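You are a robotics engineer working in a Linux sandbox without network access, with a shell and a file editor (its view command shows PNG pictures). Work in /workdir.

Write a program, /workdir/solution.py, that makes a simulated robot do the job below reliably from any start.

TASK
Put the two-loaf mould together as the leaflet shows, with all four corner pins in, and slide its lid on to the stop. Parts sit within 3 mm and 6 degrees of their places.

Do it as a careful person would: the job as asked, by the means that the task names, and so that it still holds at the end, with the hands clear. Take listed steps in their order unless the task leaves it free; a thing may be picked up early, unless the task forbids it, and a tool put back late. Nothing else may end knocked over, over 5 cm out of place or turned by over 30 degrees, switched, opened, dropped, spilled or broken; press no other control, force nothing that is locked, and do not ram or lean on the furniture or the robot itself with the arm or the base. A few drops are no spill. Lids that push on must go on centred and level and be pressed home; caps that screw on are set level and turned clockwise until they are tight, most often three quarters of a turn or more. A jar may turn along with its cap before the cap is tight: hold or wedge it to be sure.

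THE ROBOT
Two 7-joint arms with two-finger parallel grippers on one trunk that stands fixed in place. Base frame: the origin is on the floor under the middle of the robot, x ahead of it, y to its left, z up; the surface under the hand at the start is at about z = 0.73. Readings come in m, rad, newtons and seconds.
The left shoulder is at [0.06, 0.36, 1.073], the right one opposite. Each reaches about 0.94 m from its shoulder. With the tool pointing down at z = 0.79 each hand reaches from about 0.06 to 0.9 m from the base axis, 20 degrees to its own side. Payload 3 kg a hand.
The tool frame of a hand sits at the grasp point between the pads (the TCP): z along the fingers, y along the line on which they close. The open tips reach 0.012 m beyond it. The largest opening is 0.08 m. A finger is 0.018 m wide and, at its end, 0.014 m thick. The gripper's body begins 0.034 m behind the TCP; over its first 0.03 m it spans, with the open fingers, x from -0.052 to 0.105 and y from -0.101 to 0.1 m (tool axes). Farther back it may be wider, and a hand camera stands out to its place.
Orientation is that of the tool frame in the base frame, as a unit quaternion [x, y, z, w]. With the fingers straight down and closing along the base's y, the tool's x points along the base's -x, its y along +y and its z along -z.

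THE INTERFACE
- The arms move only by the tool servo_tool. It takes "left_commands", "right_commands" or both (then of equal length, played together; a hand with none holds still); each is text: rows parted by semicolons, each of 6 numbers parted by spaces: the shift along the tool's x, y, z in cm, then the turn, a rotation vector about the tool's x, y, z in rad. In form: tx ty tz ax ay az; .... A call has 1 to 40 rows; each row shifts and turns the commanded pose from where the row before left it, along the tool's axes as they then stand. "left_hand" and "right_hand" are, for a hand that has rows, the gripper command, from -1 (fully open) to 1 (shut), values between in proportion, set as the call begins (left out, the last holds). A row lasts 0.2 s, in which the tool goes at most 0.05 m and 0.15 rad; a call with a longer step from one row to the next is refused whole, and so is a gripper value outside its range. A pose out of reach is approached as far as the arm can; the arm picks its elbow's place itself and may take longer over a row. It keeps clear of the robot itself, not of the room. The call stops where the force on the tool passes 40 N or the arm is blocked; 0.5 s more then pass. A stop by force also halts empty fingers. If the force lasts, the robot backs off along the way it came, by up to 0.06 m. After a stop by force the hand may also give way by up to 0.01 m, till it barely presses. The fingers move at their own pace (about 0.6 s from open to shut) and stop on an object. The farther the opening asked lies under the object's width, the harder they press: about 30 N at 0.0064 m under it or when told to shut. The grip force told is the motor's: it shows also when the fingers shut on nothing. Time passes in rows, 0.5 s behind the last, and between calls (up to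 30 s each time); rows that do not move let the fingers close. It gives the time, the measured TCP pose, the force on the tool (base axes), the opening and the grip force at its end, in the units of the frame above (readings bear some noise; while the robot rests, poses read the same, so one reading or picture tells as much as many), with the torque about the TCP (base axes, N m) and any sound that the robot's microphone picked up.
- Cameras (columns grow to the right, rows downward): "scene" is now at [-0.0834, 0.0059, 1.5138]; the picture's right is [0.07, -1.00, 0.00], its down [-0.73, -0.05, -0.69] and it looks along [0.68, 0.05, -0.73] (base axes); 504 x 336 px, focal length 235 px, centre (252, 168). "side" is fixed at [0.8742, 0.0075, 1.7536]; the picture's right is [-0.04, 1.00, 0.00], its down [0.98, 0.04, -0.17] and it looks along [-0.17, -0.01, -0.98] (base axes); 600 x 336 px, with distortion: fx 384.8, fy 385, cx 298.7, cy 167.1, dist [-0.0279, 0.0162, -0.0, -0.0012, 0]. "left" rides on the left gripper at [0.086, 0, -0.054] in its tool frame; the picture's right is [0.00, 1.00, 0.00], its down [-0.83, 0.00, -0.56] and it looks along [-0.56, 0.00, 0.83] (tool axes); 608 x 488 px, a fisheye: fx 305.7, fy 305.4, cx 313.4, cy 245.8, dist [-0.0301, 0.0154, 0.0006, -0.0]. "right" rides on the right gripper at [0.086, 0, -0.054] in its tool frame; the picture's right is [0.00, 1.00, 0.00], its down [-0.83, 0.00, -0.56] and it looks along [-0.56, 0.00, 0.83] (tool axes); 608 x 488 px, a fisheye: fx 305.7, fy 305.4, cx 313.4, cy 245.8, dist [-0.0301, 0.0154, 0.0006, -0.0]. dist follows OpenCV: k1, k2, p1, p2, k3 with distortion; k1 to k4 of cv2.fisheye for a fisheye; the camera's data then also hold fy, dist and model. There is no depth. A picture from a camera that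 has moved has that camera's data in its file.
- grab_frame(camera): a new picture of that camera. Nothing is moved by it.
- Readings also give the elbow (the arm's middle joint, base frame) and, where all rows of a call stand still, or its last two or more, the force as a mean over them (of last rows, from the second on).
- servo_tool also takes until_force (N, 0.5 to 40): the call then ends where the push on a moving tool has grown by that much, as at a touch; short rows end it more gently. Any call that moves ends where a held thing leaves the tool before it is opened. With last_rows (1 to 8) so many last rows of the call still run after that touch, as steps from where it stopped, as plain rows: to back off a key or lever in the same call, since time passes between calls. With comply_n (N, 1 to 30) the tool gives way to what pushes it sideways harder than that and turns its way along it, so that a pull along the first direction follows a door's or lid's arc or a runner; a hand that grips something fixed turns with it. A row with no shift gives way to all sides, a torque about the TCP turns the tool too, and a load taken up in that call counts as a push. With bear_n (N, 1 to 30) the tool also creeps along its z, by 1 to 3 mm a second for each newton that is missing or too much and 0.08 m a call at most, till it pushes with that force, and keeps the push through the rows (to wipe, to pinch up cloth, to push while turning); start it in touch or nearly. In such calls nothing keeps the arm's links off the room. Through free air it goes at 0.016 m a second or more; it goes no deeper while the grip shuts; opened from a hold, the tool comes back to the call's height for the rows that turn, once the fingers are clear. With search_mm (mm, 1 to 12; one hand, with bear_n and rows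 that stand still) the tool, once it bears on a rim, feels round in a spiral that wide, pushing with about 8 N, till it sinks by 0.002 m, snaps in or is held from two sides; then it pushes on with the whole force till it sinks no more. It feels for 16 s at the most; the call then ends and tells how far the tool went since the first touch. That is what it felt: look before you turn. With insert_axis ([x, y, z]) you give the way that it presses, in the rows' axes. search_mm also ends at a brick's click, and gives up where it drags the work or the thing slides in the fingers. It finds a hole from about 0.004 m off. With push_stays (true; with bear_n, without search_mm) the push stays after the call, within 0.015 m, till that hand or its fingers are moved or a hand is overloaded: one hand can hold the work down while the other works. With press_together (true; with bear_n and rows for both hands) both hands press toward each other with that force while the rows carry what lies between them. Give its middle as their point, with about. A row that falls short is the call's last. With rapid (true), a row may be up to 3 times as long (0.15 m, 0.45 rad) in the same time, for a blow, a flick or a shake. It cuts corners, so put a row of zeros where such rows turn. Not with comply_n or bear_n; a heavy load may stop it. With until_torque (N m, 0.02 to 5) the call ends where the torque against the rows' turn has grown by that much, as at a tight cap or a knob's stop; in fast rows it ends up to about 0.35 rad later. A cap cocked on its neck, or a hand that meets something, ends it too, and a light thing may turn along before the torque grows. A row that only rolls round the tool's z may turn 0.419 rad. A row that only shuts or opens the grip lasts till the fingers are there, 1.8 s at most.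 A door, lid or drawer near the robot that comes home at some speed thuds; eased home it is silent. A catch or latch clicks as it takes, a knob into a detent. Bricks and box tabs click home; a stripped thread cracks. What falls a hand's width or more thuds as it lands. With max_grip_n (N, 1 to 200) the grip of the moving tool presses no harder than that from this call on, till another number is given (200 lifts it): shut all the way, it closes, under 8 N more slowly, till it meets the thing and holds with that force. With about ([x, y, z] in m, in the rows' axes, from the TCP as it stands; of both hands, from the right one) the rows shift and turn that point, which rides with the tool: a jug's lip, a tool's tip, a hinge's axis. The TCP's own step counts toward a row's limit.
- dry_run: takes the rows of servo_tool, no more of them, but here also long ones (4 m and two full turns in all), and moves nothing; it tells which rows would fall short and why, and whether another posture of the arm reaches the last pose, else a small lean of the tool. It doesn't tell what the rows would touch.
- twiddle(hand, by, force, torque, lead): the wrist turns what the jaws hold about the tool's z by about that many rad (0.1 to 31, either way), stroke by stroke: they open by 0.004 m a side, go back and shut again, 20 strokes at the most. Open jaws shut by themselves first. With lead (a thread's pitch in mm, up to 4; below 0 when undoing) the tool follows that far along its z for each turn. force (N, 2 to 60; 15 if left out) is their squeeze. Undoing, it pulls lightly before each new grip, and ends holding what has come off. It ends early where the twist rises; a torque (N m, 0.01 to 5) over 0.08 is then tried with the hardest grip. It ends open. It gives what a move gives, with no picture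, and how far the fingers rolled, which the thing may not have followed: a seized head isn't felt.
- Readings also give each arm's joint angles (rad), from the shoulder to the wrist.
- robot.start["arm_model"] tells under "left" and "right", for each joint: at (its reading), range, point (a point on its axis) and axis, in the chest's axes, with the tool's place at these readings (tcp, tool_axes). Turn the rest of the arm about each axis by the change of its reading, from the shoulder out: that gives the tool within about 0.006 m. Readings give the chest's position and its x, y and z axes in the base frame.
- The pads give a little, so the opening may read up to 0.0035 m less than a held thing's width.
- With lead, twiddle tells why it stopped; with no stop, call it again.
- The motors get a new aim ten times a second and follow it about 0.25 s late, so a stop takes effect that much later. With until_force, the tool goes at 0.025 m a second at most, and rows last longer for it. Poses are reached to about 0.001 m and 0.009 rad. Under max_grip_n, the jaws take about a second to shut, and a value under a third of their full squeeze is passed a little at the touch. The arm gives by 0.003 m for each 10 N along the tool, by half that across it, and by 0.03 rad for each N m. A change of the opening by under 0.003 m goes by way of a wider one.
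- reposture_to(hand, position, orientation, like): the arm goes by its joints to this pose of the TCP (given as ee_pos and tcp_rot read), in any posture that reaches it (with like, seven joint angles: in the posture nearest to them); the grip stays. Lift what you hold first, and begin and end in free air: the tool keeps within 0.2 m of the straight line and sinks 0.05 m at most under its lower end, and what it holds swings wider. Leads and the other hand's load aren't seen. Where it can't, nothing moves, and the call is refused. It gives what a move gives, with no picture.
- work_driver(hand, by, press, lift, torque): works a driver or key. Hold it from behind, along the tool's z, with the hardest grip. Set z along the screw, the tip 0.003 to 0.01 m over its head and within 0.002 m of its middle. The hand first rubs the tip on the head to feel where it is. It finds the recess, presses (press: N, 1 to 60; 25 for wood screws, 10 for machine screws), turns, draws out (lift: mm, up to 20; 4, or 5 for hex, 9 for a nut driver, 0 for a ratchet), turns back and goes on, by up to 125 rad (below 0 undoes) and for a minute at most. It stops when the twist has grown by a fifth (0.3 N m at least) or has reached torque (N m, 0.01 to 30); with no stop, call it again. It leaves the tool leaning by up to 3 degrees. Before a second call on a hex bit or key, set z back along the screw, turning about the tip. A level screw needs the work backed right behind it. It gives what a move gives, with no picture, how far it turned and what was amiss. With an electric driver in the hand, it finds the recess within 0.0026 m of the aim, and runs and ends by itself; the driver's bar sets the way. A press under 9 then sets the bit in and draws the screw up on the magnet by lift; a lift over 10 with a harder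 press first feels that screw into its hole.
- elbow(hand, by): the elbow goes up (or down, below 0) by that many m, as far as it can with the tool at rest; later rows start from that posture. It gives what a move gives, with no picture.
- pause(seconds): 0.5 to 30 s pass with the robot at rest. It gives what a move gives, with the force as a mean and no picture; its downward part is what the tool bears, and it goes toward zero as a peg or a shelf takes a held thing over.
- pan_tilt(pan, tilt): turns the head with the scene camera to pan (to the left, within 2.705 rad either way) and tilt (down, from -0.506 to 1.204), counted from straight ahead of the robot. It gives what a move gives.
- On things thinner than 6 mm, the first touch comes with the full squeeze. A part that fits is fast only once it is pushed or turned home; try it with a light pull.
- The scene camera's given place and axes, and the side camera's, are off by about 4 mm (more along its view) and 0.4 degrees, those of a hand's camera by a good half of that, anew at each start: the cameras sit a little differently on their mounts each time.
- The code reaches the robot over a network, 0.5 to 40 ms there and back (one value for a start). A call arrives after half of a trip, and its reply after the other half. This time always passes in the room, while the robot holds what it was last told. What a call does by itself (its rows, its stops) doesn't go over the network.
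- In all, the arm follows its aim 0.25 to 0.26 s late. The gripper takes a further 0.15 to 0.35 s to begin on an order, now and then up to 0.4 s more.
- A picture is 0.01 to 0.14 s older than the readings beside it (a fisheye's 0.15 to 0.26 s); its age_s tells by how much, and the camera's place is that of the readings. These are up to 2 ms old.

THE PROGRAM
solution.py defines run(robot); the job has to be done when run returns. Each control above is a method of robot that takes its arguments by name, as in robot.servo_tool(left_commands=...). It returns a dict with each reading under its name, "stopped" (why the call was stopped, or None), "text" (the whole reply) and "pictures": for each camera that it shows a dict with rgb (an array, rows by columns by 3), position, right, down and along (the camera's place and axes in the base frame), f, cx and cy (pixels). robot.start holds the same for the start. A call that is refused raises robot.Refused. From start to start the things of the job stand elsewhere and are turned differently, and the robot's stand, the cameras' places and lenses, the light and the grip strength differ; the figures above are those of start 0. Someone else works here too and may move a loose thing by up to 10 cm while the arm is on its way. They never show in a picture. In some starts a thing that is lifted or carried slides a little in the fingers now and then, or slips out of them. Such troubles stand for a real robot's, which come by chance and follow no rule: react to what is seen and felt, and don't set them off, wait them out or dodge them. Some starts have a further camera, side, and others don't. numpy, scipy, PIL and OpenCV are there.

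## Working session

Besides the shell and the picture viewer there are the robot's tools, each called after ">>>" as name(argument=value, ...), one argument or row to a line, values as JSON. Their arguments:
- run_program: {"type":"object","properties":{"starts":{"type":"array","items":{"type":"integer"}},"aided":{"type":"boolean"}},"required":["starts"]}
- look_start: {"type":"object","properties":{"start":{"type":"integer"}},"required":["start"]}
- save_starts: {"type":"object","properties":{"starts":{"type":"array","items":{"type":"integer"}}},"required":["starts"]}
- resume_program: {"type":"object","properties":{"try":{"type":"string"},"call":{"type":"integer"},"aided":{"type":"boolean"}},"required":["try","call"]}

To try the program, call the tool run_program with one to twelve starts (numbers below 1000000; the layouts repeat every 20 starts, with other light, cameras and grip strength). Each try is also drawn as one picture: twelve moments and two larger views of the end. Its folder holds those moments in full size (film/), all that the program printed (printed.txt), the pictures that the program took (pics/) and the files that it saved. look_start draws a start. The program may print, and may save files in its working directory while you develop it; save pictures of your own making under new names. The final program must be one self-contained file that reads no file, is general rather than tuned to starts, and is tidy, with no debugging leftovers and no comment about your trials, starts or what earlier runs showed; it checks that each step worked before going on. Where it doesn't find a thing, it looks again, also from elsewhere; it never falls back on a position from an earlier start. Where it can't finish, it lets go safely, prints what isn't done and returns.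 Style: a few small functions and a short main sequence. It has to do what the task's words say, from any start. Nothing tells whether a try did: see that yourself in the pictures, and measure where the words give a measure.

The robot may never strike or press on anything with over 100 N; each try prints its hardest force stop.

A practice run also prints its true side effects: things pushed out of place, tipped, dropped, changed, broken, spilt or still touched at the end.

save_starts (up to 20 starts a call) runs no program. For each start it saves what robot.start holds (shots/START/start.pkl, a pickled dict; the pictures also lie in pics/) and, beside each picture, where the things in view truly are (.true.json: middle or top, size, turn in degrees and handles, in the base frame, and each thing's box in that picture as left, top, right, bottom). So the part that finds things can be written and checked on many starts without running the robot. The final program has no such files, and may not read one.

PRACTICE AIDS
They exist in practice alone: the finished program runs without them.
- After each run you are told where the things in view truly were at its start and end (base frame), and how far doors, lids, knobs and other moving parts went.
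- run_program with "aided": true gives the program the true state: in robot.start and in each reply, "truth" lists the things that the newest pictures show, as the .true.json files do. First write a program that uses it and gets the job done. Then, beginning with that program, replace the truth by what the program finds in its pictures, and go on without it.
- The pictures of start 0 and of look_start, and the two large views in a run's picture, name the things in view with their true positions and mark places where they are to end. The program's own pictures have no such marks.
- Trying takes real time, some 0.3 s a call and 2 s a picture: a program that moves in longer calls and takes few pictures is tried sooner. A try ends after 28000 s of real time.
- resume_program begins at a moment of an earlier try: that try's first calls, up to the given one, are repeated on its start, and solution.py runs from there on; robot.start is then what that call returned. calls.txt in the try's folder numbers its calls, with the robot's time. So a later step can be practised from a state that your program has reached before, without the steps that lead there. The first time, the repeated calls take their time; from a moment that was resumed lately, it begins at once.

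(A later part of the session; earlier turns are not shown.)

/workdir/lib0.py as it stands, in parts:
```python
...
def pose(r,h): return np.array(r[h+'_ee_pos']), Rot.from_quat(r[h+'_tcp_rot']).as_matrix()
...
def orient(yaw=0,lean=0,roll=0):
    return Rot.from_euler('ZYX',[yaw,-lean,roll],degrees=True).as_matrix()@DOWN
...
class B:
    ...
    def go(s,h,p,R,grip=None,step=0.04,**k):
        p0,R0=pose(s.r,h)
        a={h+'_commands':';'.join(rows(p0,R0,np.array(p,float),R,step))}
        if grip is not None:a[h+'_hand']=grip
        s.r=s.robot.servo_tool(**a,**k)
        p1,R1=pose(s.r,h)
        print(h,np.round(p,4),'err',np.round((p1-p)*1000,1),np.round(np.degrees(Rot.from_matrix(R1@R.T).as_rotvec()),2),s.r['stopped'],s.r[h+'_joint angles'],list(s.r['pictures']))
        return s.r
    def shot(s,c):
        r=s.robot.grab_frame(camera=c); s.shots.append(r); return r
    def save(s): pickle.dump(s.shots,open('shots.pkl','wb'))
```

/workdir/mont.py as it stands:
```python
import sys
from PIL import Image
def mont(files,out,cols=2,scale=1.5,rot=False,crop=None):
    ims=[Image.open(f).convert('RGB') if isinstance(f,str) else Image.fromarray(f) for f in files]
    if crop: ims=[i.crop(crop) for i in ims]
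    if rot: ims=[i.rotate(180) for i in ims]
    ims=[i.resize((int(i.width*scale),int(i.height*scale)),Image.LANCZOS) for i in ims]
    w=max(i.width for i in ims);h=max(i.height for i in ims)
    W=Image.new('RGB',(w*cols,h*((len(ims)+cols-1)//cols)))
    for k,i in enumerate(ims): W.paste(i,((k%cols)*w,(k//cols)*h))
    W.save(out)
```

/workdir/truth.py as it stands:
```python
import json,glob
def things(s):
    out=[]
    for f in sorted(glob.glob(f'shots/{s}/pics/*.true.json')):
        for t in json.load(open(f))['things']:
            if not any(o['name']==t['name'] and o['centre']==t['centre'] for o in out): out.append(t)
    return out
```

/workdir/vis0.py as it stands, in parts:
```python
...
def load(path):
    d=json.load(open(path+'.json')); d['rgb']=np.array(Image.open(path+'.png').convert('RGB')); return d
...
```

View /workdir/v/a.png

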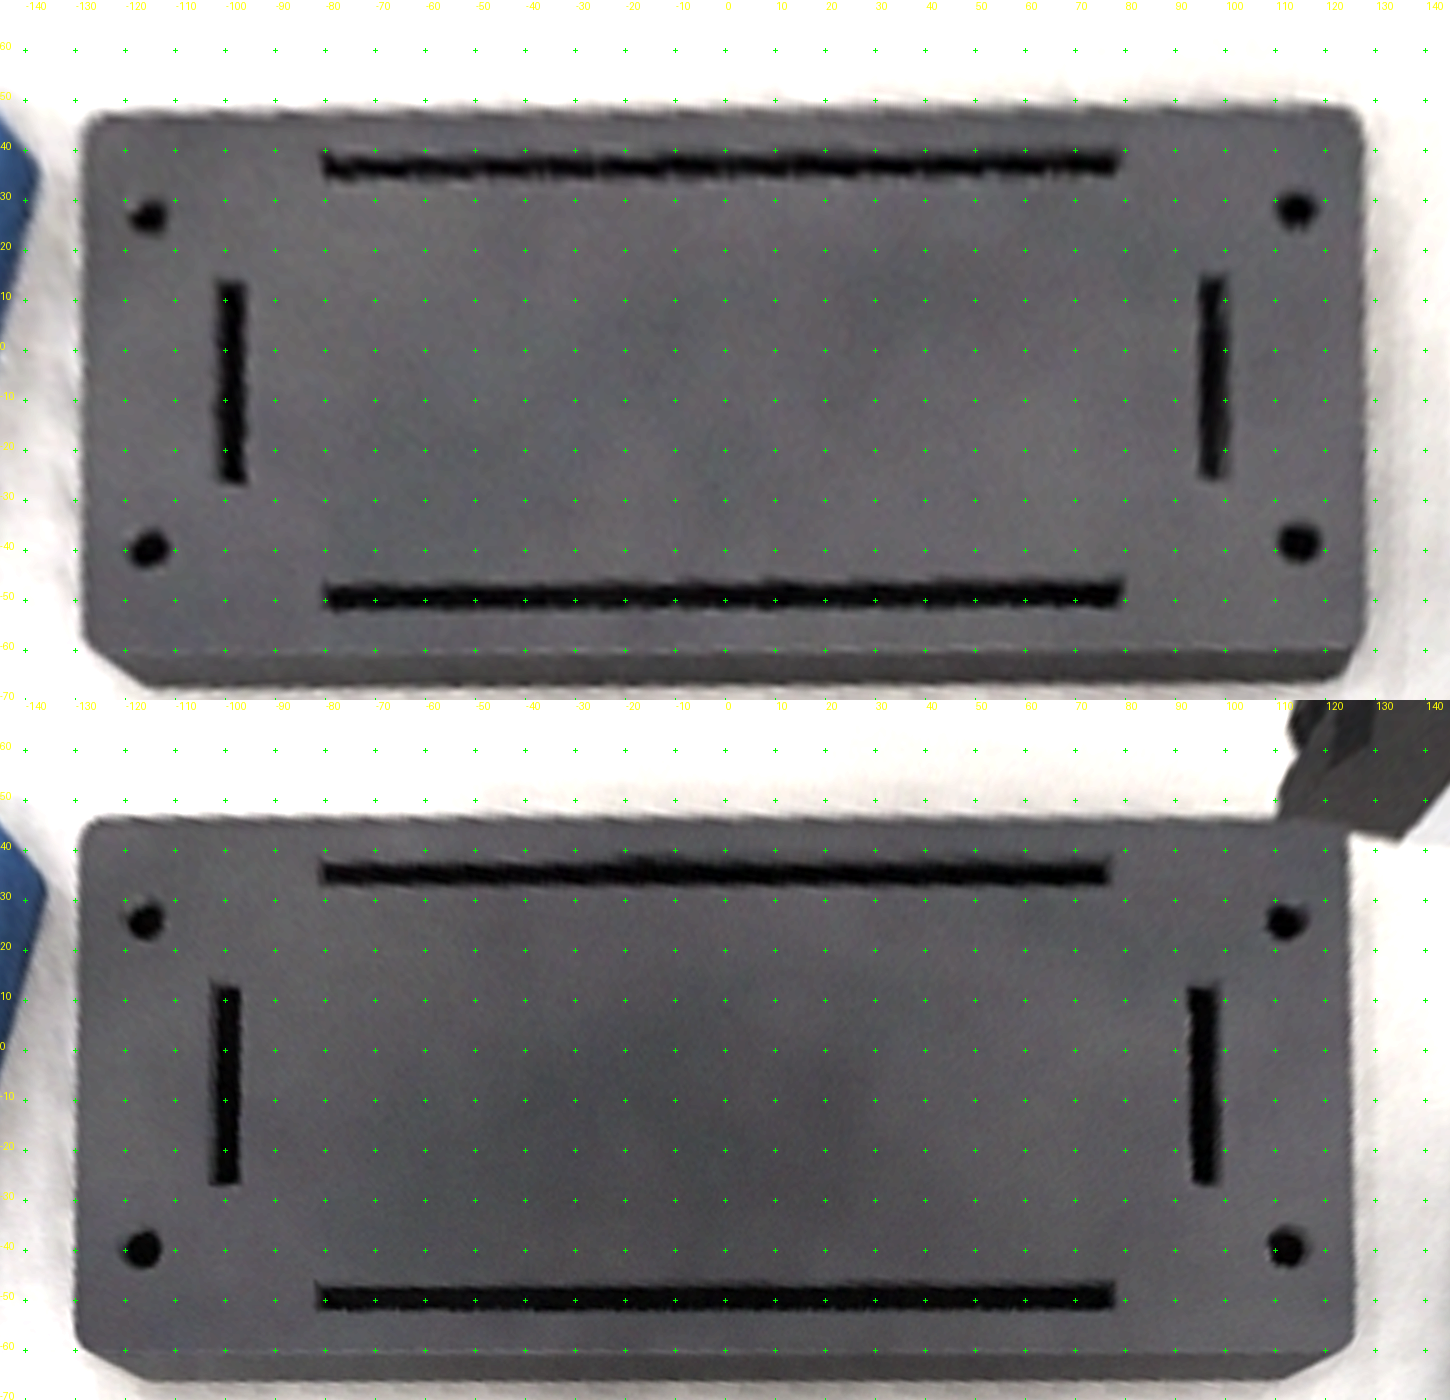

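```bash
cd /workdir; cat lib0.py > solution.py; cat >> solution.py <<'E'
def show(r,h,tag=''):
    print(tag,r['t'],r[h+'_ee_pos'],r[h+'_tcp_rot'],'F',r[h+'_wrist_force'],'T',r[h+'_wrist_torque'],'w',r[h+'_width'],r[h+'_grasp_force'],r['stopped'])
def tr(b,names=('base',)):
    r=b.robot.grab_frame(camera='side')
    for t in r['truth']:
        if any(n in t['name'] for n in names): print('   ',t['name'],t['centre'],t['yaw'],t['tilt'])
def run(robot):
    b=B(robot); h='right'
    b.go(h,[0.7,-0.15,0.9],orient(0,0),1)
    for d in ['0 0 0','0 0 0','0.05 0 0','0.05 0 0','-0.05 0 0','-0.05 0 0','0 0.03 0','0 0.03 0','0 -0.03 0','0 0 0.03','0 0 0.03','0 0 -0.03','0.2 0 0','-0.2 0 0']:
        b.r=robot.servo_tool(right_commands=d+' 0 0 0'); show(b.r,h,d)
    b.r=robot.pause(seconds=1); show(b.r,h,'pause')
    for d in ['0 0 0.004','0 0 0.004','0 0 -0.004','0.004 0 0','0.004 0 0','0 0.004 0']:
        b.r=robot.servo_tool(right_commands='0 0 0 '+d); show(b.r,h,d)
    b.shot('right')
    b.go(h,[0.825,-0.066,0.80],orient(8,20))
    b.go(h,[0.825,-0.066,0.77],orient(8,20));show(b.r,h)
    b.go(h,[0.825,-0.066,0.745],orient(8,20),step=0.002,until_force=8);show(b.r,h); print(b.r['text'])
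    b.shot('right')
    p,R=pose(b.r,h)
    b.go(h,p+[0,0,-0.002],R);show(b.r,h)
    for i in range(4):
        p=p+[-0.01,0,0]
        b.go(h,p+[0,0,-0.003],R,step=0.005);show(b.r,h);tr(b)
    b.go(h,p+[0,0,0.1],R)
    b.save()
E
```

```text
(no output)
```

>>> run_program(
  starts=[0],
  aided=true,
)

```text
start 0: the program ran to its end; ended at 29 s after 37 calls; force stops 0; side effects: none; picture: runs/003_start0/film.png
truly, at the start (base frame, m): black mould base middle [0.834, -0.066, 0.738], turned -82.0 degrees; black sliding lid middle [0.628, -0.111, 0.747], turned -88.0 degrees; long mould side middle [0.738, 0.199, 0.776], turned -6.0 degrees; short mould end middle [0.637, 0.14, 0.775], turned -6.0 degrees; long mould side middle [0.743, 0.243, 0.776], turned -6.0 degrees; short mould end middle [0.824, 0.119, 0.775], turned -6.0 degrees; copper divider middle [0.731, 0.138, 0.769], turned -6.0 degrees; brass corner pin middle [0.703, -0.278, 0.771], turned -89.0 degrees; brass corner pin middle [0.748, -0.277, 0.771], turned -89.0 degrees; brass corner pin middle [0.793, -0.276, 0.771], turned -89.0 degrees; brass corner pin middle [0.838, -0.275, 0.771], turned -89.0 degrees; pin holder middle [0.771, -0.277, 0.752], turned 1.0 degrees; red press bar middle [0.75, 0.338, 0.76], turned 0.0 degrees; slotted holder middle [0.736, 0.182, 0.745], turned -6.0 degrees; white nozzle middle [0.657, 0.48, 0.75], turned -90.0 degrees; grey clamp plate middle [0.75, 0.406, 0.76], turned 0.0 degrees
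truly, at the end (base frame, m): black mould base middle [0.822, -0.065, 0.738], turned -82.0 degrees; black sliding lid middle [0.628, -0.111, 0.747], turned -88.0 degrees; long mould side middle [0.738, 0.199, 0.776], turned -6.0 degrees; short mould end middle [0.637, 0.14, 0.775], turned -6.0 degrees; long mould side middle [0.743, 0.243, 0.776], turned -6.0 degrees; short mould end middle [0.824, 0.119, 0.775], turned -6.0 degrees; copper divider middle [0.731, 0.138, 0.769], turned -6.0 degrees; brass corner pin middle [0.703, -0.278, 0.771], turned -89.0 degrees; brass corner pin middle [0.748, -0.277, 0.771], turned -89.0 degrees; brass corner pin middle [0.793, -0.276, 0.771], turned -89.0 degrees; brass corner pin middle [0.838, -0.275, 0.771], turned -89.0 degrees; pin holder middle [0.771, -0.277, 0.752], turned 1.0 degrees; slotted holder middle [0.736, 0.182, 0.745], turned -6.0 degrees; loaf mould leaflet middle [1.081, -0.101, 0.863], turned -81.0 degrees; red press bar middle [0.75, 0.338, 0.76], turned 0.0 degrees; white nozzle middle [0.657, 0.48, 0.75], turned -90.0 degrees

left_wrist_force: [0.1, 0.5, -0.3]
left_wrist_torque: [0.02, 0.0, 0.0]
left_width: 0.0798
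left_grasp_force: 0.0
left_joint angles: [0.12, -0.293, 0.117, 2.407, 0.04, 1.026, 0.211]
left_elbow: [0.0451, 0.3538, 1.4004]
right_ee_pos: [0.8267, -0.0654, 0.7606]
right_tcp_rot: [-0.07, 0.982, 0.013, 0.175]
right_wrist_force: [-0.7, -0.2, 0.6]
right_wrist_torque: [-0.03, 0.0, -0.02]
right_width: 0.0001
right_grasp_force: 21.4
right_joint angles: [0.361, 1.19, 0.016, 1.089, -0.182, 0.524, 0.363]
right_elbow: [0.3636, -0.2461, 1.1147]
right joints allow a turn about the tool's z of: [2.094, -4.363]
chest position: [-0.0001, 0.0001, 1.0729]
chest axes: [[1.0, 0.0, 0.0], [0.0, 1.0, 0.0], [0.0, 0.0, 1.0]]
head pan, tilt: [0.072, 0.813]
stopped in row 9 (right hand): the force on the tool changed by as much as was asked; the commanded pose now lies on the row's line, as far along as the tool got
right [ 0.8267 -0.0654  0.7586] err [0. 0. 2.] [-0.01 -0.11  0.11] None [0.361, 1.19, 0.016, 1.089, -0.182, 0.522, 0.363] []
 23.5 [0.8267, -0.0654, 0.7606] [-0.071, 0.982, 0.013, 0.176] F [-0.8, -1.1, 3.0] T [-0.02, -0.01, -0.01] w 0.0001 22.0 None
right [ 0.8167 -0.0654  0.7576] err [ 1.9 -0.1  2.9] [ 0.03 -0.36  0.  ] None [0.368, 1.157, 0.009, 1.157, -0.187, 0.483, 0.377] []
 24.7 [0.8186, -0.0655, 0.7605] [-0.07, 0.981, 0.013, 0.178] F [2.2, 0.1, 4.8] T [-0.03, 0.26, -0.03] w 0.0001 21.6 None
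    black mould base [0.833, -0.065, 0.738] -82.0 0
right [ 0.8067 -0.0654  0.7576] err [ 1.8 -0.1  3. ] [ 0.14 -0.1  -0.09] None [0.374, 1.121, 0.007, 1.225, -0.188, 0.457, 0.389] []
 25.9 [0.8085, -0.0655, 0.7606] [-0.069, 0.982, 0.014, 0.176] F [5.5, -1.0, 9.5] T [-0.03, -0.04, 0.0] w 0.0001 21.6 None
    black mould base [0.831, -0.065, 0.738] -82.0 0
right [ 0.7967 -0.0654  0.7576] err [0.6 0.7 3. ] [ 0.14 -0.35  0.02] None [0.384, 1.084, -0.003, 1.3, -0.194, 0.414, 0.407] []
 27.0 [0.7973, -0.0647, 0.7606] [-0.07, 0.981, 0.014, 0.178] F [6.1, -1.6, 13.8] T [-0.12, -0.02, 0.01] w 0.0001 21.6 None
    black mould base [0.828, -0.065, 0.738] -82.0 0
right [ 0.7867 -0.0654  0.7576] err [1.1 0.3 3.1] [-0.08 -0.23 -0.14] None [0.394, 1.056, -0.012, 1.353, -0.197, 0.394, 0.419] []
 28.2 [0.7878, -0.0651, 0.7607] [-0.069, 0.982, 0.012, 0.177] F [6.9, -1.4, 16.5] T [-0.07, -0.04, 0.04] w 0.0001 22.4 None
    black mould base [0.823, -0.065, 0.738] -82.0 0
right [ 0.7867 -0.0654  0.8606] err [ -3.2  -0.5 -14.3] [-0.09  1.28  0.  ] None [0.379, 0.866, 0.016, 1.449, -0.182, 0.51, 0.389] []
```

```bash
cd /workdir; head -30 runs/003_start0/printed.txt
```

```text
right [ 0.7  -0.15  0.9 ] err [0.1 0.7 0.2] [-0.23 -0.11 -0.23] None [0.251, 0.574, 0.079, 1.705, -0.059, 0.864, 0.358] []
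0 0 0 2.6 [0.6996, -0.1495, 0.8997] [0.002, 1.0, -0.001, 0.001] F [0.8, 0.4, -1.1] T [0.01, -0.01, -0.01] w 0.0001 22.2 None
0 0 0 3.4 [0.6996, -0.1495, 0.8998] [0.002, 1.0, -0.001, 0.001] F [-0.1, 0.3, 0.0] T [0.04, -0.04, -0.01] w 0.0001 21.9 None
0.05 0 0 4.1 [0.6996, -0.1495, 0.8998] [0.002, 1.0, -0.001, 0.001] F [0.2, 0.4, -0.1] T [-0.03, 0.01, 0.0] w 0.0001 21.7 None
0.05 0 0 4.8 [0.6984, -0.1495, 0.8994] [0.002, 1.0, -0.001, 0.001] F [0.1, 0.1, 0.1] T [-0.01, 0.04, 0.01] w 0.0001 21.7 None
-0.05 0 0 5.5 [0.6991, -0.1495, 0.8997] [0.002, 1.0, -0.001, 0.001] F [-0.3, 0.5, 0.6] T [0.02, 0.01, 0.02] w 0.0001 22.0 None
-0.05 0 0 6.3 [0.7003, -0.1493, 0.9001] [0.002, 1.0, -0.001, 0.001] F [0.4, 0.2, 0.9] T [-0.01, -0.02, -0.03] w 0.0001 21.3 None
0 0.03 0 7.0 [0.7002, -0.1493, 0.8998] [0.002, 1.0, -0.001, 0.001] F [0.2, 0.1, 0.2] T [0.03, -0.03, 0.01] w 0.0001 21.7 None
0 0.03 0 7.7 [0.7002, -0.1493, 0.8999] [0.002, 1.0, -0.001, 0.001] F [-1.1, -0.4, -0.5] T [-0.02, 0.04, -0.01] w 0.0001 21.7 None
0 -0.03 0 8.5 [0.7002, -0.1493, 0.8999] [0.002, 1.0, -0.001, 0.001] F [-0.4, -0.6, -0.3] T [0.01, -0.01, -0.02] w 0.0001 21.7 None
0 0 0.03 9.2 [0.7002, -0.1493, 0.8999] [0.002, 1.0, -0.001, 0.001] F [-0.2, 0.7, -0.3] T [-0.02, -0.01, -0.01] w 0.0001 21.3 None
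0 0 0.03 9.9 [0.7002, -0.1493, 0.8999] [0.002, 1.0, -0.001, 0.001] F [-0.7, -0.3, -0.1] T [0.0, -0.02, -0.03] w 0.0001 22.4 None
0 0 -0.03 10.7 [0.7002, -0.1493, 0.8999] [0.002, 1.0, -0.001, 0.001] F [-0.7, -0.4, -0.5] T [0.02, 0.01, 0.02] w 0.0001 22.1 None
0.2 0 0 11.4 [0.698, -0.1494, 0.8996] [0.001, 1.0, -0.001, 0.001] F [0.1, 0.4, -0.2] T [-0.03, -0.02, 0.02] w 0.0001 21.3 None
-0.2 0 0 12.1 [0.7003, -0.1495, 0.8999] [0.002, 1.0, -0.001, 0.001] F [-0.2, -0.4, 0.1] T [0.03, 0.02, -0.04] w 0.0001 21.9 None
pause 13.6 [0.7001, -0.1495, 0.8997] [0.002, 1.0, -0.001, 0.001] F [-0.2, 0.0, 0.1] T [-0.01, 0.0, 0.0] w 0.0001 22.0 None
0 0 0.004 14.4 [0.7001, -0.1495, 0.8997] [0.002, 1.0, -0.001, 0.001] F [0.0, 0.4, 0.3] T [0.0, 0.04, 0.02] w 0.0001 21.7 None
0 0 0.004 15.1 [0.7001, -0.1495, 0.8997] [0.002, 1.0, -0.001, 0.001] F [0.3, 0.8, 0.6] T [0.02, 0.01, -0.03] w 0.0001 21.7 None
0 0 -0.004 15.8 [0.7001, -0.1495, 0.8997] [0.002, 1.0, -0.001, 0.001] F [-0.6, -0.2, 0.1] T [0.03, 0.02, -0.02] w 0.0001 21.6 None
0.004 0 0 16.6 [0.7001, -0.1495, 0.8997] [0.002, 1.0, -0.001, 0.001] F [-0.3, 0.1, 0.5] T [0.03, 0.01, -0.02] w 0.0001 21.3 None
0.004 0 0 17.3 [0.7001, -0.1495, 0.8997] [0.002, 1.0, -0.001, 0.001] F [0.9, 0.5, 0.0] T [0.03, 0.02, 0.03] w 0.0001 21.3 None
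0 0.004 0 18.0 [0.7004, -0.1494, 0.8998] [0.001, 1.0, -0.006, -0.003] F [-0.6, 0.1, -0.7] T [-0.01, 0.0, -0.03] w 0.0001 21.9 None
right [ 0.825 -0.066  0.8  ] err [-0.9 -0.6  1.2] [ 0.05 -0.09 -0.3 ] None [0.361, 1.086, 0.017, 1.173, -0.182, 0.548, 0.37] []
right [ 0.825 -0.066  0.77 ] err [-0.3  0.8 -0.2] [-0.06  0.26  0.14] None [0.36, 1.164, 0.019, 1.11, -0.18, 0.538, 0.361] []
 20.5 [0.8247, -0.0652, 0.7698] [-0.07, 0.983, 0.012, 0.171] F [0.0, -0.3, -0.3] T [-0.01, -0.01, 0.02] w 0.0001 21.9 None
right [ 0.825 -0.066  0.745] err [ 1.7  0.6 15.6] [ 0.09 -0.2   0.17] stopped in row 9 (right hand): the force on the tool changed by as much as was asked; the commanded pose now lies on the row's line, as far along as the tool got [0.361, 1.19, 0.016, 1.089, -0.182, 0.524, 0.363] []
 22.8 [0.8267, -0.0654, 0.7606] [-0.07, 0.982, 0.013, 0.175] F [-0.7, -0.2, 0.6] T [-0.03, 0.0, -0.02] w 0.0001 21.4 stopped in row 9 (right hand): the force on the tool changed by as much as was asked; the commanded pose now lies on the row's line, as far along as the tool got
t: 22.8
left_ee_pos: [0.4944, 0.2525, 1.064]
left_tcp_rot: [0.0, 1.0, 0.0, 0.0]
```

```bash
cd /workdir; ls runs/003_start0/pics; python3 -c "
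from mont import *
import glob
f=sorted(glob.glob('runs/003_start0/pics/*right.png'))
mont(f[1:3],'v/a.png',rot=True)"
```

```text
000_left.json
000_left.png
000_right.json
000_right.png
000_scene.json
000_scene.png
000_side.json
000_side.png
026_right.json
026_right.png
031_right.json
031_right.png
034_side.json
034_side.png
036_side.json
036_side.png
038_side.json
038_side.png
041_side.json
041_side.png
```

View /workdir/v/a.png

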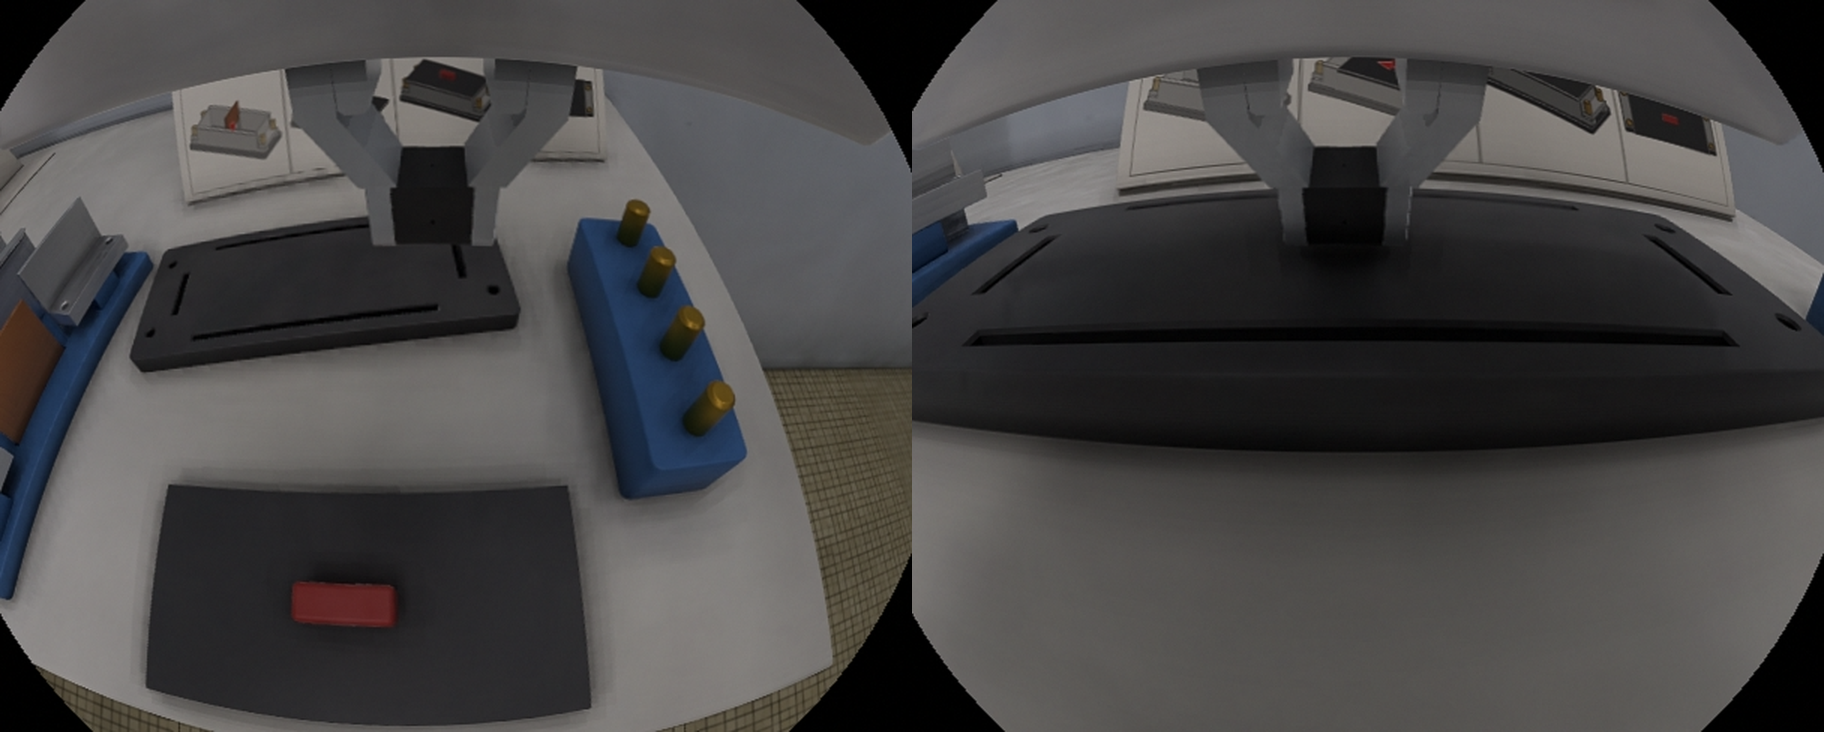

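```bash
cd /workdir
cat > lib1.py <<'E'
import numpy as np, pickle
from scipy.spatial.transform import Rotation as Rot
DOWN=np.diag([-1.,1,-1])
def Rz(d): return Rot.from_euler('z',d,degrees=True).as_matrix()
def orient(yaw=0,lean=0,roll=0):
    return Rot.from_euler('ZYX',[yaw,-lean,roll],degrees=True).as_matrix()@DOWN
def ypr(h,R):
    y,l,r=Rot.from_matrix(R@DOWN).as_euler('ZYX',degrees=True)
    mid=-60 if h=='left' else 60
    return np.array([(y-mid+180)%360-180+mid,-l,r])
def ax(deg): a=np.radians(deg); return np.array([np.cos(a),np.sin(a),0]),np.array([-np.sin(a),np.cos(a),0])
class B:
    def __init__(s,robot):
        s.robot=robot; s.r=robot.start; s.shots=[]
        s.cmd={h:s.pose(h) for h in('left','right')}
    def pose(s,h): return np.array(s.r[h+'_ee_pos']), Rot.from_quat(s.r[h+'_tcp_rot']).as_matrix()
    def go(s,h,p,R=None,grip=None,step=0.04,hold=0,**k):
        p0,R0=s.cmd[h]; p=np.array(p,float)
        if R is None:R=R0
        a0,a1=ypr(h,R0),ypr(h,R)
        n=int(max(1,np.ceil(np.linalg.norm(p-p0)/step),np.ceil(np.linalg.norm(a1-a0)/7)))
        out=[];Ra=R0
        for i in range(1,n+1):
            Rb=orient(*(a0+(a1-a0)*i/n))
            out.append(' '.join(f'{v:.5f}' for v in [*(Ra.T@(p-p0)/n*100),*Rot.from_matrix(Ra.T@Rb).as_rotvec()])); Ra=Rb
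        out+=['0 0 0 0 0 0']*hold
        for i in range(0,len(out),40):
            a={h+'_commands':';'.join(out[i:i+40])}
            if grip is not None:a[h+'_hand']=grip
            s.r=s.robot.servo_tool(**a,**k)
            if s.r['stopped']:break
        p1,R1=s.pose(h)
        s.cmd[h]=(p,R)
        if s.r['stopped']:
            d=p-p0; t=np.clip((p1-p0)@d/max(d@d,1e-12),0,1); s.cmd[h]=(p0+t*d,orient(*(a0+(a1-a0)*t)))
        r=s.r
        print(h,np.round(p,4),np.round(a1,1),'err',np.round((p1-p)*1000,1),np.round(np.degrees(Rot.from_matrix(R1@R.T).as_rotvec()),2),'F',r[h+'_wrist_force'],'T',r[h+'_wrist_torque'],'w',r[h+'_width'],r[h+'_grasp_force'],(r['stopped'] or '')[:70])
        return s.r
    def rel(s,h,d,**k): return s.go(h,s.cmd[h][0]+d,**k)
    def grip(s,h,w,**k): return s.go(h,s.cmd[h][0],grip=1-w/0.04,hold=4,**k)
    def look(s,h,target,dist,yaw,down,tag='',off=8):
        R=orient(yaw,56-down+off); u,_=ax(yaw)
        d=u*np.cos(np.radians(down))-np.array([0,0,np.sin(np.radians(down))])
        s.go(h,np.array(target)-d*dist-R@[0.086,0,-0.054],R,hold=1)
        return s.shot(h,tag)
    def shot(s,c,tag=''):
        r=s.robot.grab_frame(camera=c); s.shots.append(dict(tag=tag,cam=c,pic=r['pictures'][c],truth=r.get('truth'),r={k:v for k,v in s.r.items() if k not in('pictures','arm_model')})); return r
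    def save(s): pickle.dump(s.shots,open('shots.pkl','wb'))
E
cat lib1.py > solution.py; cat >> solution.py <<'E'
def run(robot):
    b=B(robot)
    try: main(b)
    finally: b.save()
def main(b):
    h='right'
    for p,a in [((0.79,-0.07,0.84),(8,0)),((0.80,-0.10,0.92),(0,10)),((0.78,-0.08,0.86),(-60,0)),((0.79,-0.1,0.84),(60,0)),((0.78,-0.1,0.86),(98,0)),((0.76,-0.1,0.86),(180,0)),((0.68,-0.1,0.86),(180,0)),((0.63,-0.14,0.83),(90,10)),((0.63,-0.11,0.85),(0,0)),((0.66,-0.28,0.86),(0,10)),((0.77,-0.28,0.86),(90,0))]:
        b.go(h,p,orient(*a),hold=1); b.shot(h,'cal')
    b.go(h,(0.5,-0.3,1.0),orient(0,0))
    h='left'
    for p,a in [((0.74,0.04,0.88),(0,10)),((0.74,0.04,0.88),(-45,10)),((0.74,0.04,0.88),(-80,0)),((0.68,0.0,0.88),(-180,0)),((0.63,-0.07,0.83),(-90,10)),((0.63,-0.07,0.88),(0,0)),((0.72,0.06,0.88),(60,0)),((0.74,0.15,0.86),(84,0)),((0.66,0.2,0.86),(-6,0)),((0.80,0.2,0.86),(-6,0)),((0.80,0.2,0.86),(-96,0)),((0.78,0.2,0.86),(-186,0))]:
        b.go(h,p,orient(*a),hold=1); b.shot(h,'cal')
    u,v=ax(-6)
    c=np.array([0.738,0.199,0.792])-0.004*v+0.025*u
    b.go(h,c+[0,0,0.06],orient(-6),grip=1-0.03/0.04,hold=1);b.shot(h,'pre')
    b.go(h,c,step=0.015,until_force=10);b.shot(h,'pre')
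    b.grip(h,0);b.shot(h,'held')
    b.rel(h,[0,0,0.02],step=0.005,hold=3)
    b.rel(h,[0,0,0.1],hold=3);b.shot(h,'held')
    b.go(h,[0.55,0.1,1.0],orient(-6),hold=3)
    b.look('right',[0.53,0.1,0.98],0.22,84,10,'side out')
    b.look('right',[0.60,0.1,0.97],0.15,84,5,'side out')
    b.go(h,[0.55,0.16,1.0],orient(-96),hold=3)
    b.look('right',[0.55,0.06,0.98],0.13,84,5,'side end')
    b.go(h,[0.55,0.16,1.0],orient(-186),hold=3)
    b.look('right',[0.57,0.16,0.98],0.22,84,10,'side in')
    b.look('right',[0.57,0.16,0.98],0.14,84,10,'side in')
    b.look('right',[0.50,0.16,0.96],0.14,84,0,'side in')
    b.look('right',[0.50,0.16,0.95],0.14,60,-15,'side in')
    b.shot('left','holder')
E
```

```text
(no output)
```

>>> run_program(
  starts=[0],
  aided=true,
)

```text
start 0: the program ran to its end; ended at 102 s after 74 calls; force stops 5, the hardest at 55 N; side effects: mould side1 is still touched; picture: runs/004_start0/film.png
truly, at the start (base frame, m): black mould base middle [0.834, -0.066, 0.738], turned -82.0 degrees; black sliding lid middle [0.628, -0.111, 0.747], turned -88.0 degrees; long mould side middle [0.738, 0.199, 0.776], turned -6.0 degrees; short mould end middle [0.637, 0.14, 0.775], turned -6.0 degrees; long mould side middle [0.743, 0.243, 0.776], turned -6.0 degrees; short mould end middle [0.824, 0.119, 0.775], turned -6.0 degrees; copper divider middle [0.731, 0.138, 0.769], turned -6.0 degrees; brass corner pin middle [0.703, -0.278, 0.771], turned -89.0 degrees; brass corner pin middle [0.748, -0.277, 0.771], turned -89.0 degrees; brass corner pin middle [0.793, -0.276, 0.771], turned -89.0 degrees; brass corner pin middle [0.838, -0.275, 0.771], turned -89.0 degrees; pin holder middle [0.771, -0.277, 0.752], turned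 1.0 degrees; red press bar middle [0.75, 0.338, 0.76], turned 0.0 degrees; slotted holder middle [0.736, 0.182, 0.745], turned -6.0 degrees; white nozzle middle [0.657, 0.48, 0.75], turned -90.0 degrees; grey clamp plate middle [0.75, 0.406, 0.76], turned 0.0 degrees
truly, at the end (base frame, m): black mould base middle [0.834, -0.066, 0.738], turned -82.0 degrees; black sliding lid middle [0.628, -0.111, 0.747], turned -88.0 degrees; long mould side middle [0.568, 0.185, 0.957], turned -158.0 degrees; short mould end middle [0.637, 0.14, 0.775], turned -6.0 degrees; long mould side middle [0.743, 0.244, 0.776], turned -6.0 degrees; short mould end middle [0.824, 0.12, 0.775], turned -6.0 degrees; copper divider middle [0.731, 0.138, 0.769], turned -6.0 degrees; brass corner pin middle [0.703, -0.278, 0.771], turned -89.0 degrees; brass corner pin middle [0.748, -0.277, 0.771], turned -89.0 degrees; brass corner pin middle [0.793, -0.276, 0.771], turned -89.0 degrees; brass corner pin middle [0.838, -0.275, 0.771], turned -89.0 degrees; slotted holder middle [0.736, 0.183, 0.745], turned -6.0 degrees; red press bar middle [0.75, 0.338, 0.76], turned 0.0 degrees; grey clamp plate middle [0.75, 0.406, 0.76], turned 0.0 degrees; white nozzle middle [0.657, 0.48, 0.75], turned -90.0 degrees; ribbed drying board middle [0.75, 0.44, 0.742], turned -90.0 degrees
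 0.1924 0.852 ] [-6. -0.  0.] err [ 1.  -0.   0.5] [0.   0.   0.16] F [-0.3, 0.2, -0.6] T [-0.02, 0.0, 0.0] w 0.0302 0.2 
left [0.7624 0.1924 0.792 ] [-6. -0.  0.] err [ 1.2 -1.1  7.3] [ 0.23 -0.01  0.04] F [0.3, -0.7, 0.7] T [0.06, -0.01, -0.02] w 0.0301 0.1 stopped in row 5 (left hand): the force on the tool changed by as much
left [0.7624 0.1924 0.7993] [-6. -0.  0.] err [-0.  -0.1 -1.5] [ 0.    0.   -0.19] F [-1.3, -2.3, 0.5] T [-0.1, -0.04, -0.12] w 0.0037 30.2 
left [0.7624 0.1924 0.8193] [-6. -0.  0.] err [ 0.7  0.4 -1.2] [ 0.22 -0.13  0.04] F [0.7, -0.2, -1.9] T [0.01, -0.04, -0.03] w 0.0037 29.8 
left [0.7624 0.1924 0.9193] [-6. -0.  0.] err [ 0.5  0.7 -0.9] [ 0.11 -0.01  0.04] F [-0.2, 0.6, -2.8] T [-0.01, -0.09, 0.02] w 0.0037 29.7 
left [0.55 0.1  1.  ] [-6. -0.  0.] err [ 0.8  1.1 -0.8] [ 0.11 -0.01  0.04] F [-0.1, 0.0, -1.9] T [0.0, -0.05, 0.03] w 0.0037 29.8 
right [ 0.5172 -0.0218  1.056 ] [84. 54.  0.] err [-0.3  0.2  1.1] [ 0.06 -0.25  0.05] F [0.2, -0.5, -0.1] T [0.0, 0.0, 0.04] w 0.0801 0.1 
right [0.5938 0.0415 1.029 ] [84. 59. -0.] err [-16.7 -15.9  10.4] [0.3  0.08 1.4 ] F [-2.6, -2.5, 0.0] T [0.04, 0.01, 0.08] w 0.0801 0.1 stopped in row 4 (left hand): the force on the tool passed its limit a
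left [0.55 0.16 1.  ] [-96.  -0.   0.] err [ 15.4 -34.4  -5.8] [ 2.39  1.98 78.6 ] F [-0.9, 1.8, -2.1] T [-0.16, -0.19, -0.08] w 0.0037 30.3 stopped in row 5 (left hand): the force on the tool passed its limit a
right [0.5459 0.0213 1.0372] [84. 59. -0.] err [-12.1  16.3   2.5] [1.75 0.55 1.24] F [0.4, -0.5, 0.3] T [-0.03, 0.02, 0.03] w 0.0801 0.0 
left [0.55 0.16 1.  ] [-186.   -0.    0.] err [-0.5 -3.8 -5.7] [ 1.42  2.71 27.09] F [0.3, 0.1, -2.0] T [-0.02, 0.06, -0.01] w 0.0037 29.9 
right [0.5572 0.0382 1.056 ] [84. 54.  0.] err [-15.9  11.6  -1. ] [3.11 0.42 1.11] F [0.0, 0.5, 0.4] T [0.0, -0.02, 0.0] w 0.0801 0.0 stopped in row 2 (left hand): the force on the tool passed its limit a
right [0.5654 0.1166 1.0421] [84. 54.  0.] err [-10.  -37.7   9.1] [ 2.65  0.04 -2.74] F [-0.5, 1.7, -1.5] T [0.07, -0.01, -0.05] w 0.0801 0.0 stopped in row 4 (left hand): the force on the tool passed its limit a
right [0.4944 0.1065 1.0136] [84. 64.  0.] err [ 34.7 -25.8  23.4] [-0.2  -1.3  -7.08] F [0.5, -1.1, 0.5] T [-0.01, -0.01, 0.01] w 0.0801 0.0 stopped in row 4 (left hand): the force on the tool passed its limit a
right [0.4671 0.103  0.9879] [60. 79. -0.] err [ 7.4 -1.6  9.2] [ 3.19 -0.51 -2.84] F [-0.7, 0.3, -0.2] T [0.03, 0.01, -0.01] w 0.0801 0.0
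```

```bash
cd /workdir; head -26 runs/004_start0/printed.txt | cut -c1-130; cat > ms.py <<'E'
import pickle,sys,numpy as np
from mont import mont
def ms(run,idx,out='v/a.png',cols=2,scale=1.5,gain=1.4,crop=None):
    s=pickle.load(open(f'runs/{run}/shots.pkl','rb'))
    mont([np.clip(s[i]['pic']['rgb']*gain,0,255).astype('u1') for i in idx],out,cols,scale,rot=True,crop=crop)
E
python3 -c "
from ms import *
s=pickle.load(open('runs/004_start0/shots.pkl','rb'));print([(i,x['tag']) for i,x in enumerate(s)])
ms('004_start0',[24,25,27,28,30,32],cols=3,scale=1.1)
"
```

```text
right [ 0.79 -0.07  0.84] [ 8. -0.  0.] err [ 0.5  1.1 -1.1] [-0.11 -0.12  0.02] F [-0.5, 0.7, -0.6] T [0.01, 0.02, 0.03] w 0.0801
right [ 0.8  -0.1   0.92] [ 0. 10.  0.] err [ 0.6 -0.3  0.4] [0.11 0.24 0.01] F [-0.2, 0.1, -0.2] T [-0.01, 0.03, 0.02] w 0.0801 0
right [ 0.78 -0.08  0.86] [-60.  -0.   0.] err [0.1 0.7 0.2] [-0.06 -0.1  -0.  ] F [-0.8, 1.0, 0.0] T [0.01, 0.02, 0.0] w 0.0801 0
right [ 0.79 -0.1   0.84] [60. -0.  0.] err [0.3 0.4 0.5] [-0.26 -0.02 -0.1 ] F [0.8, 0.1, -0.3] T [0.01, -0.03, 0.01] w 0.0801 0.
right [ 0.78 -0.1   0.86] [98. -0.  0.] err [0.1 0.7 0.2] [0.16 0.01 0.11] F [0.6, 0.5, 0.5] T [0.01, 0.03, -0.01] w 0.0801 0.1 
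right [ 0.76 -0.1   0.86] [180.  -0.   0.] err [0.1 0.7 0.6] [0.   0.   0.11] F [0.7, -1.3, -0.2] T [0.0, -0.01, 0.03] w 0.0801 0.
right [ 0.68 -0.1   0.86] [180.  -0.   0.] err [ 0.5 -0.4  0.6] [-0.   -0.11  0.  ] F [-0.2, 0.7, -0.2] T [-0.02, -0.01, -0.01] w 
right [ 0.63 -0.14  0.83] [90. 10.  0.] err [0.1 0.3 0.2] [-0.1  -0.01  0.08] F [-0.4, -0.5, 0.4] T [0.01, 0.02, 0.02] w 0.0801 0.
right [ 0.63 -0.11  0.85] [ 0. -0.  0.] err [ 0.1 -0.1  0.1] [ 0.11 -0.11 -0.11] F [-0.4, 0.0, 0.5] T [-0.01, -0.01, -0.03] w 0.08
right [ 0.66 -0.28  0.86] [ 0. 10.  0.] err [ 0.1 -0.5 -0.5] [0.   0.02 0.  ] F [0.1, -0.4, -0.2] T [0.0, -0.01, 0.0] w 0.0801 0.0
right [ 0.77 -0.28  0.86] [90. -0.  0.] err [-0.9  0.5 -0.8] [ 0.24  0.08 -0.32] F [0.3, 0.8, 0.6] T [0.02, 0.01, -0.03] w 0.0801 
right [ 0.5 -0.3  1. ] [ 0. -0.  0.] err [-0.8  0.3  1. ] [ 0.   -0.11 -0.23] F [0.1, 0.5, 0.5] T [0.01, -0.02, -0.06] w 0.0801 0.
left [0.74 0.04 0.88] [ 0. 10.  0.] err [-0.1  1.  -0.1] [-0.13  0.13  0.22] F [0.9, 0.5, 0.6] T [-0.03, 0.01, 0.02] w 0.0798 0.1 
left [0.74 0.04 0.88] [-45.  10.   0.] err [-0.3  1.1  0.4] [ 0.11  0.14 -0.1 ] F [-0.5, 0.5, 0.2] T [0.01, 0.01, 0.0] w 0.0798 0.
left [0.74 0.04 0.88] [-80.  -0.   0.] err [-0.2  0.2 -0.5] [-0.01  0.16  0.14] F [-0.5, 0.3, 0.1] T [-0.01, 0.01, -0.02] w 0.0798
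left [0.68 0.   0.88] [-180.   -0.    0.] err [-0.3  0.1  0. ] [ 0.11  0.11 -0.23] F [0.0, -0.5, -0.5] T [0.01, -0.03, 0.01] w 0.0
left [ 0.63 -0.07  0.83] [-90.  10.  -0.] err [-0.4  1.1 -0.6] [ 0.1  -0.15  0.09] F [1.2, 0.3, -0.3] T [-0.01, 0.01, 0.01] w 0.07
left [ 0.63 -0.07  0.88] [ 0. -0.  0.] err [-0.3  0.5 -1.1] [0.   0.11 0.11] F [0.5, 0.7, -0.5] T [-0.01, 0.03, -0.03] w 0.0798 0.
left [0.72 0.06 0.88] [60. -0.  0.] err [ 1.  -0.2  0.5] [0.14 0.21 0.  ] F [-0.2, 0.0, 0.1] T [0.0, -0.04, 0.01] w 0.0798 0.1 
left [0.74 0.15 0.86] [84. -0.  0.] err [ 0.1  0.7 -0.5] [0.17 0.15 0.09] F [0.2, 1.1, -0.2] T [0.01, 0.01, 0.0] w 0.0798 0.0 
left [0.66 0.2  0.86] [-6. -0.  0.] err [-0.3  0.6 -0.2] [ 0.23 -0.01  0.16] F [0.4, 0.0, -0.3] T [0.0, 0.02, 0.0] w 0.0798 0.1 
left [0.8  0.2  0.86] [-6. -0.  0.] err [-0.8  0.5 -1.7] [0.24 0.22 0.16] F [-0.1, 0.5, -1.0] T [-0.04, -0.02, 0.0] w 0.0798 0.1 
left [0.8  0.2  0.86] [-96.  -0.   0.] err [ 0.   0.7 -0.8] [ 0.15 -0.17  0.25] F [0.6, -0.6, -0.7] T [-0.05, 0.0, -0.01] w 0.0798
left [0.78 0.2  0.86] [-186.   -0.    0.] err [ 0.4  0.2 -0.6] [ 0.23 -0.01  0.27] F [0.6, 0.5, -0.1] T [0.03, -0.01, 0.02] w 0.07
left [0.7624 0.1924 0.852 ] [-6. -0.  0.] err [ 1.  -0.   0.5] [0.   0.   0.16] F [-0.3, 0.2, -0.6] T [-0.02, 0.0, 0.0] w 0.0302 0
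left [0.7624 0.1924 0.792 ] [-6. -0.  0.] err [ 1.2 -1.1  7.3] [ 0.23 -0.01  0.04] F [0.3, -0.7, 0.7] T [0.06, -0.01, -0.02] w 0.0
[(0, 'cal'), (1, 'cal'), (2, 'cal'), (3, 'cal'), (4, 'cal'), (5, 'cal'), (6, 'cal'), (7, 'cal'), (8, 'cal'), (9, 'cal'), (10, 'cal'), (11, 'cal'), (12, 'cal'), (13, 'cal'), (14, 'cal'), (15, 'cal'), (16, 'cal'), (17, 'cal'), (18, 'cal'), (19, 'cal'), (20, 'cal'), (21, 'cal'), (22, 'cal'), (23, 'pre'), (24, 'pre'), (25, 'held'), (26, 'held'), (27, 'side out'), (28, 'side out'), (29, 'side end'), (30, 'side in'), (31, 'side in'), (32, 'side in'), (33, 'side in'), (34, 'holder')]
```

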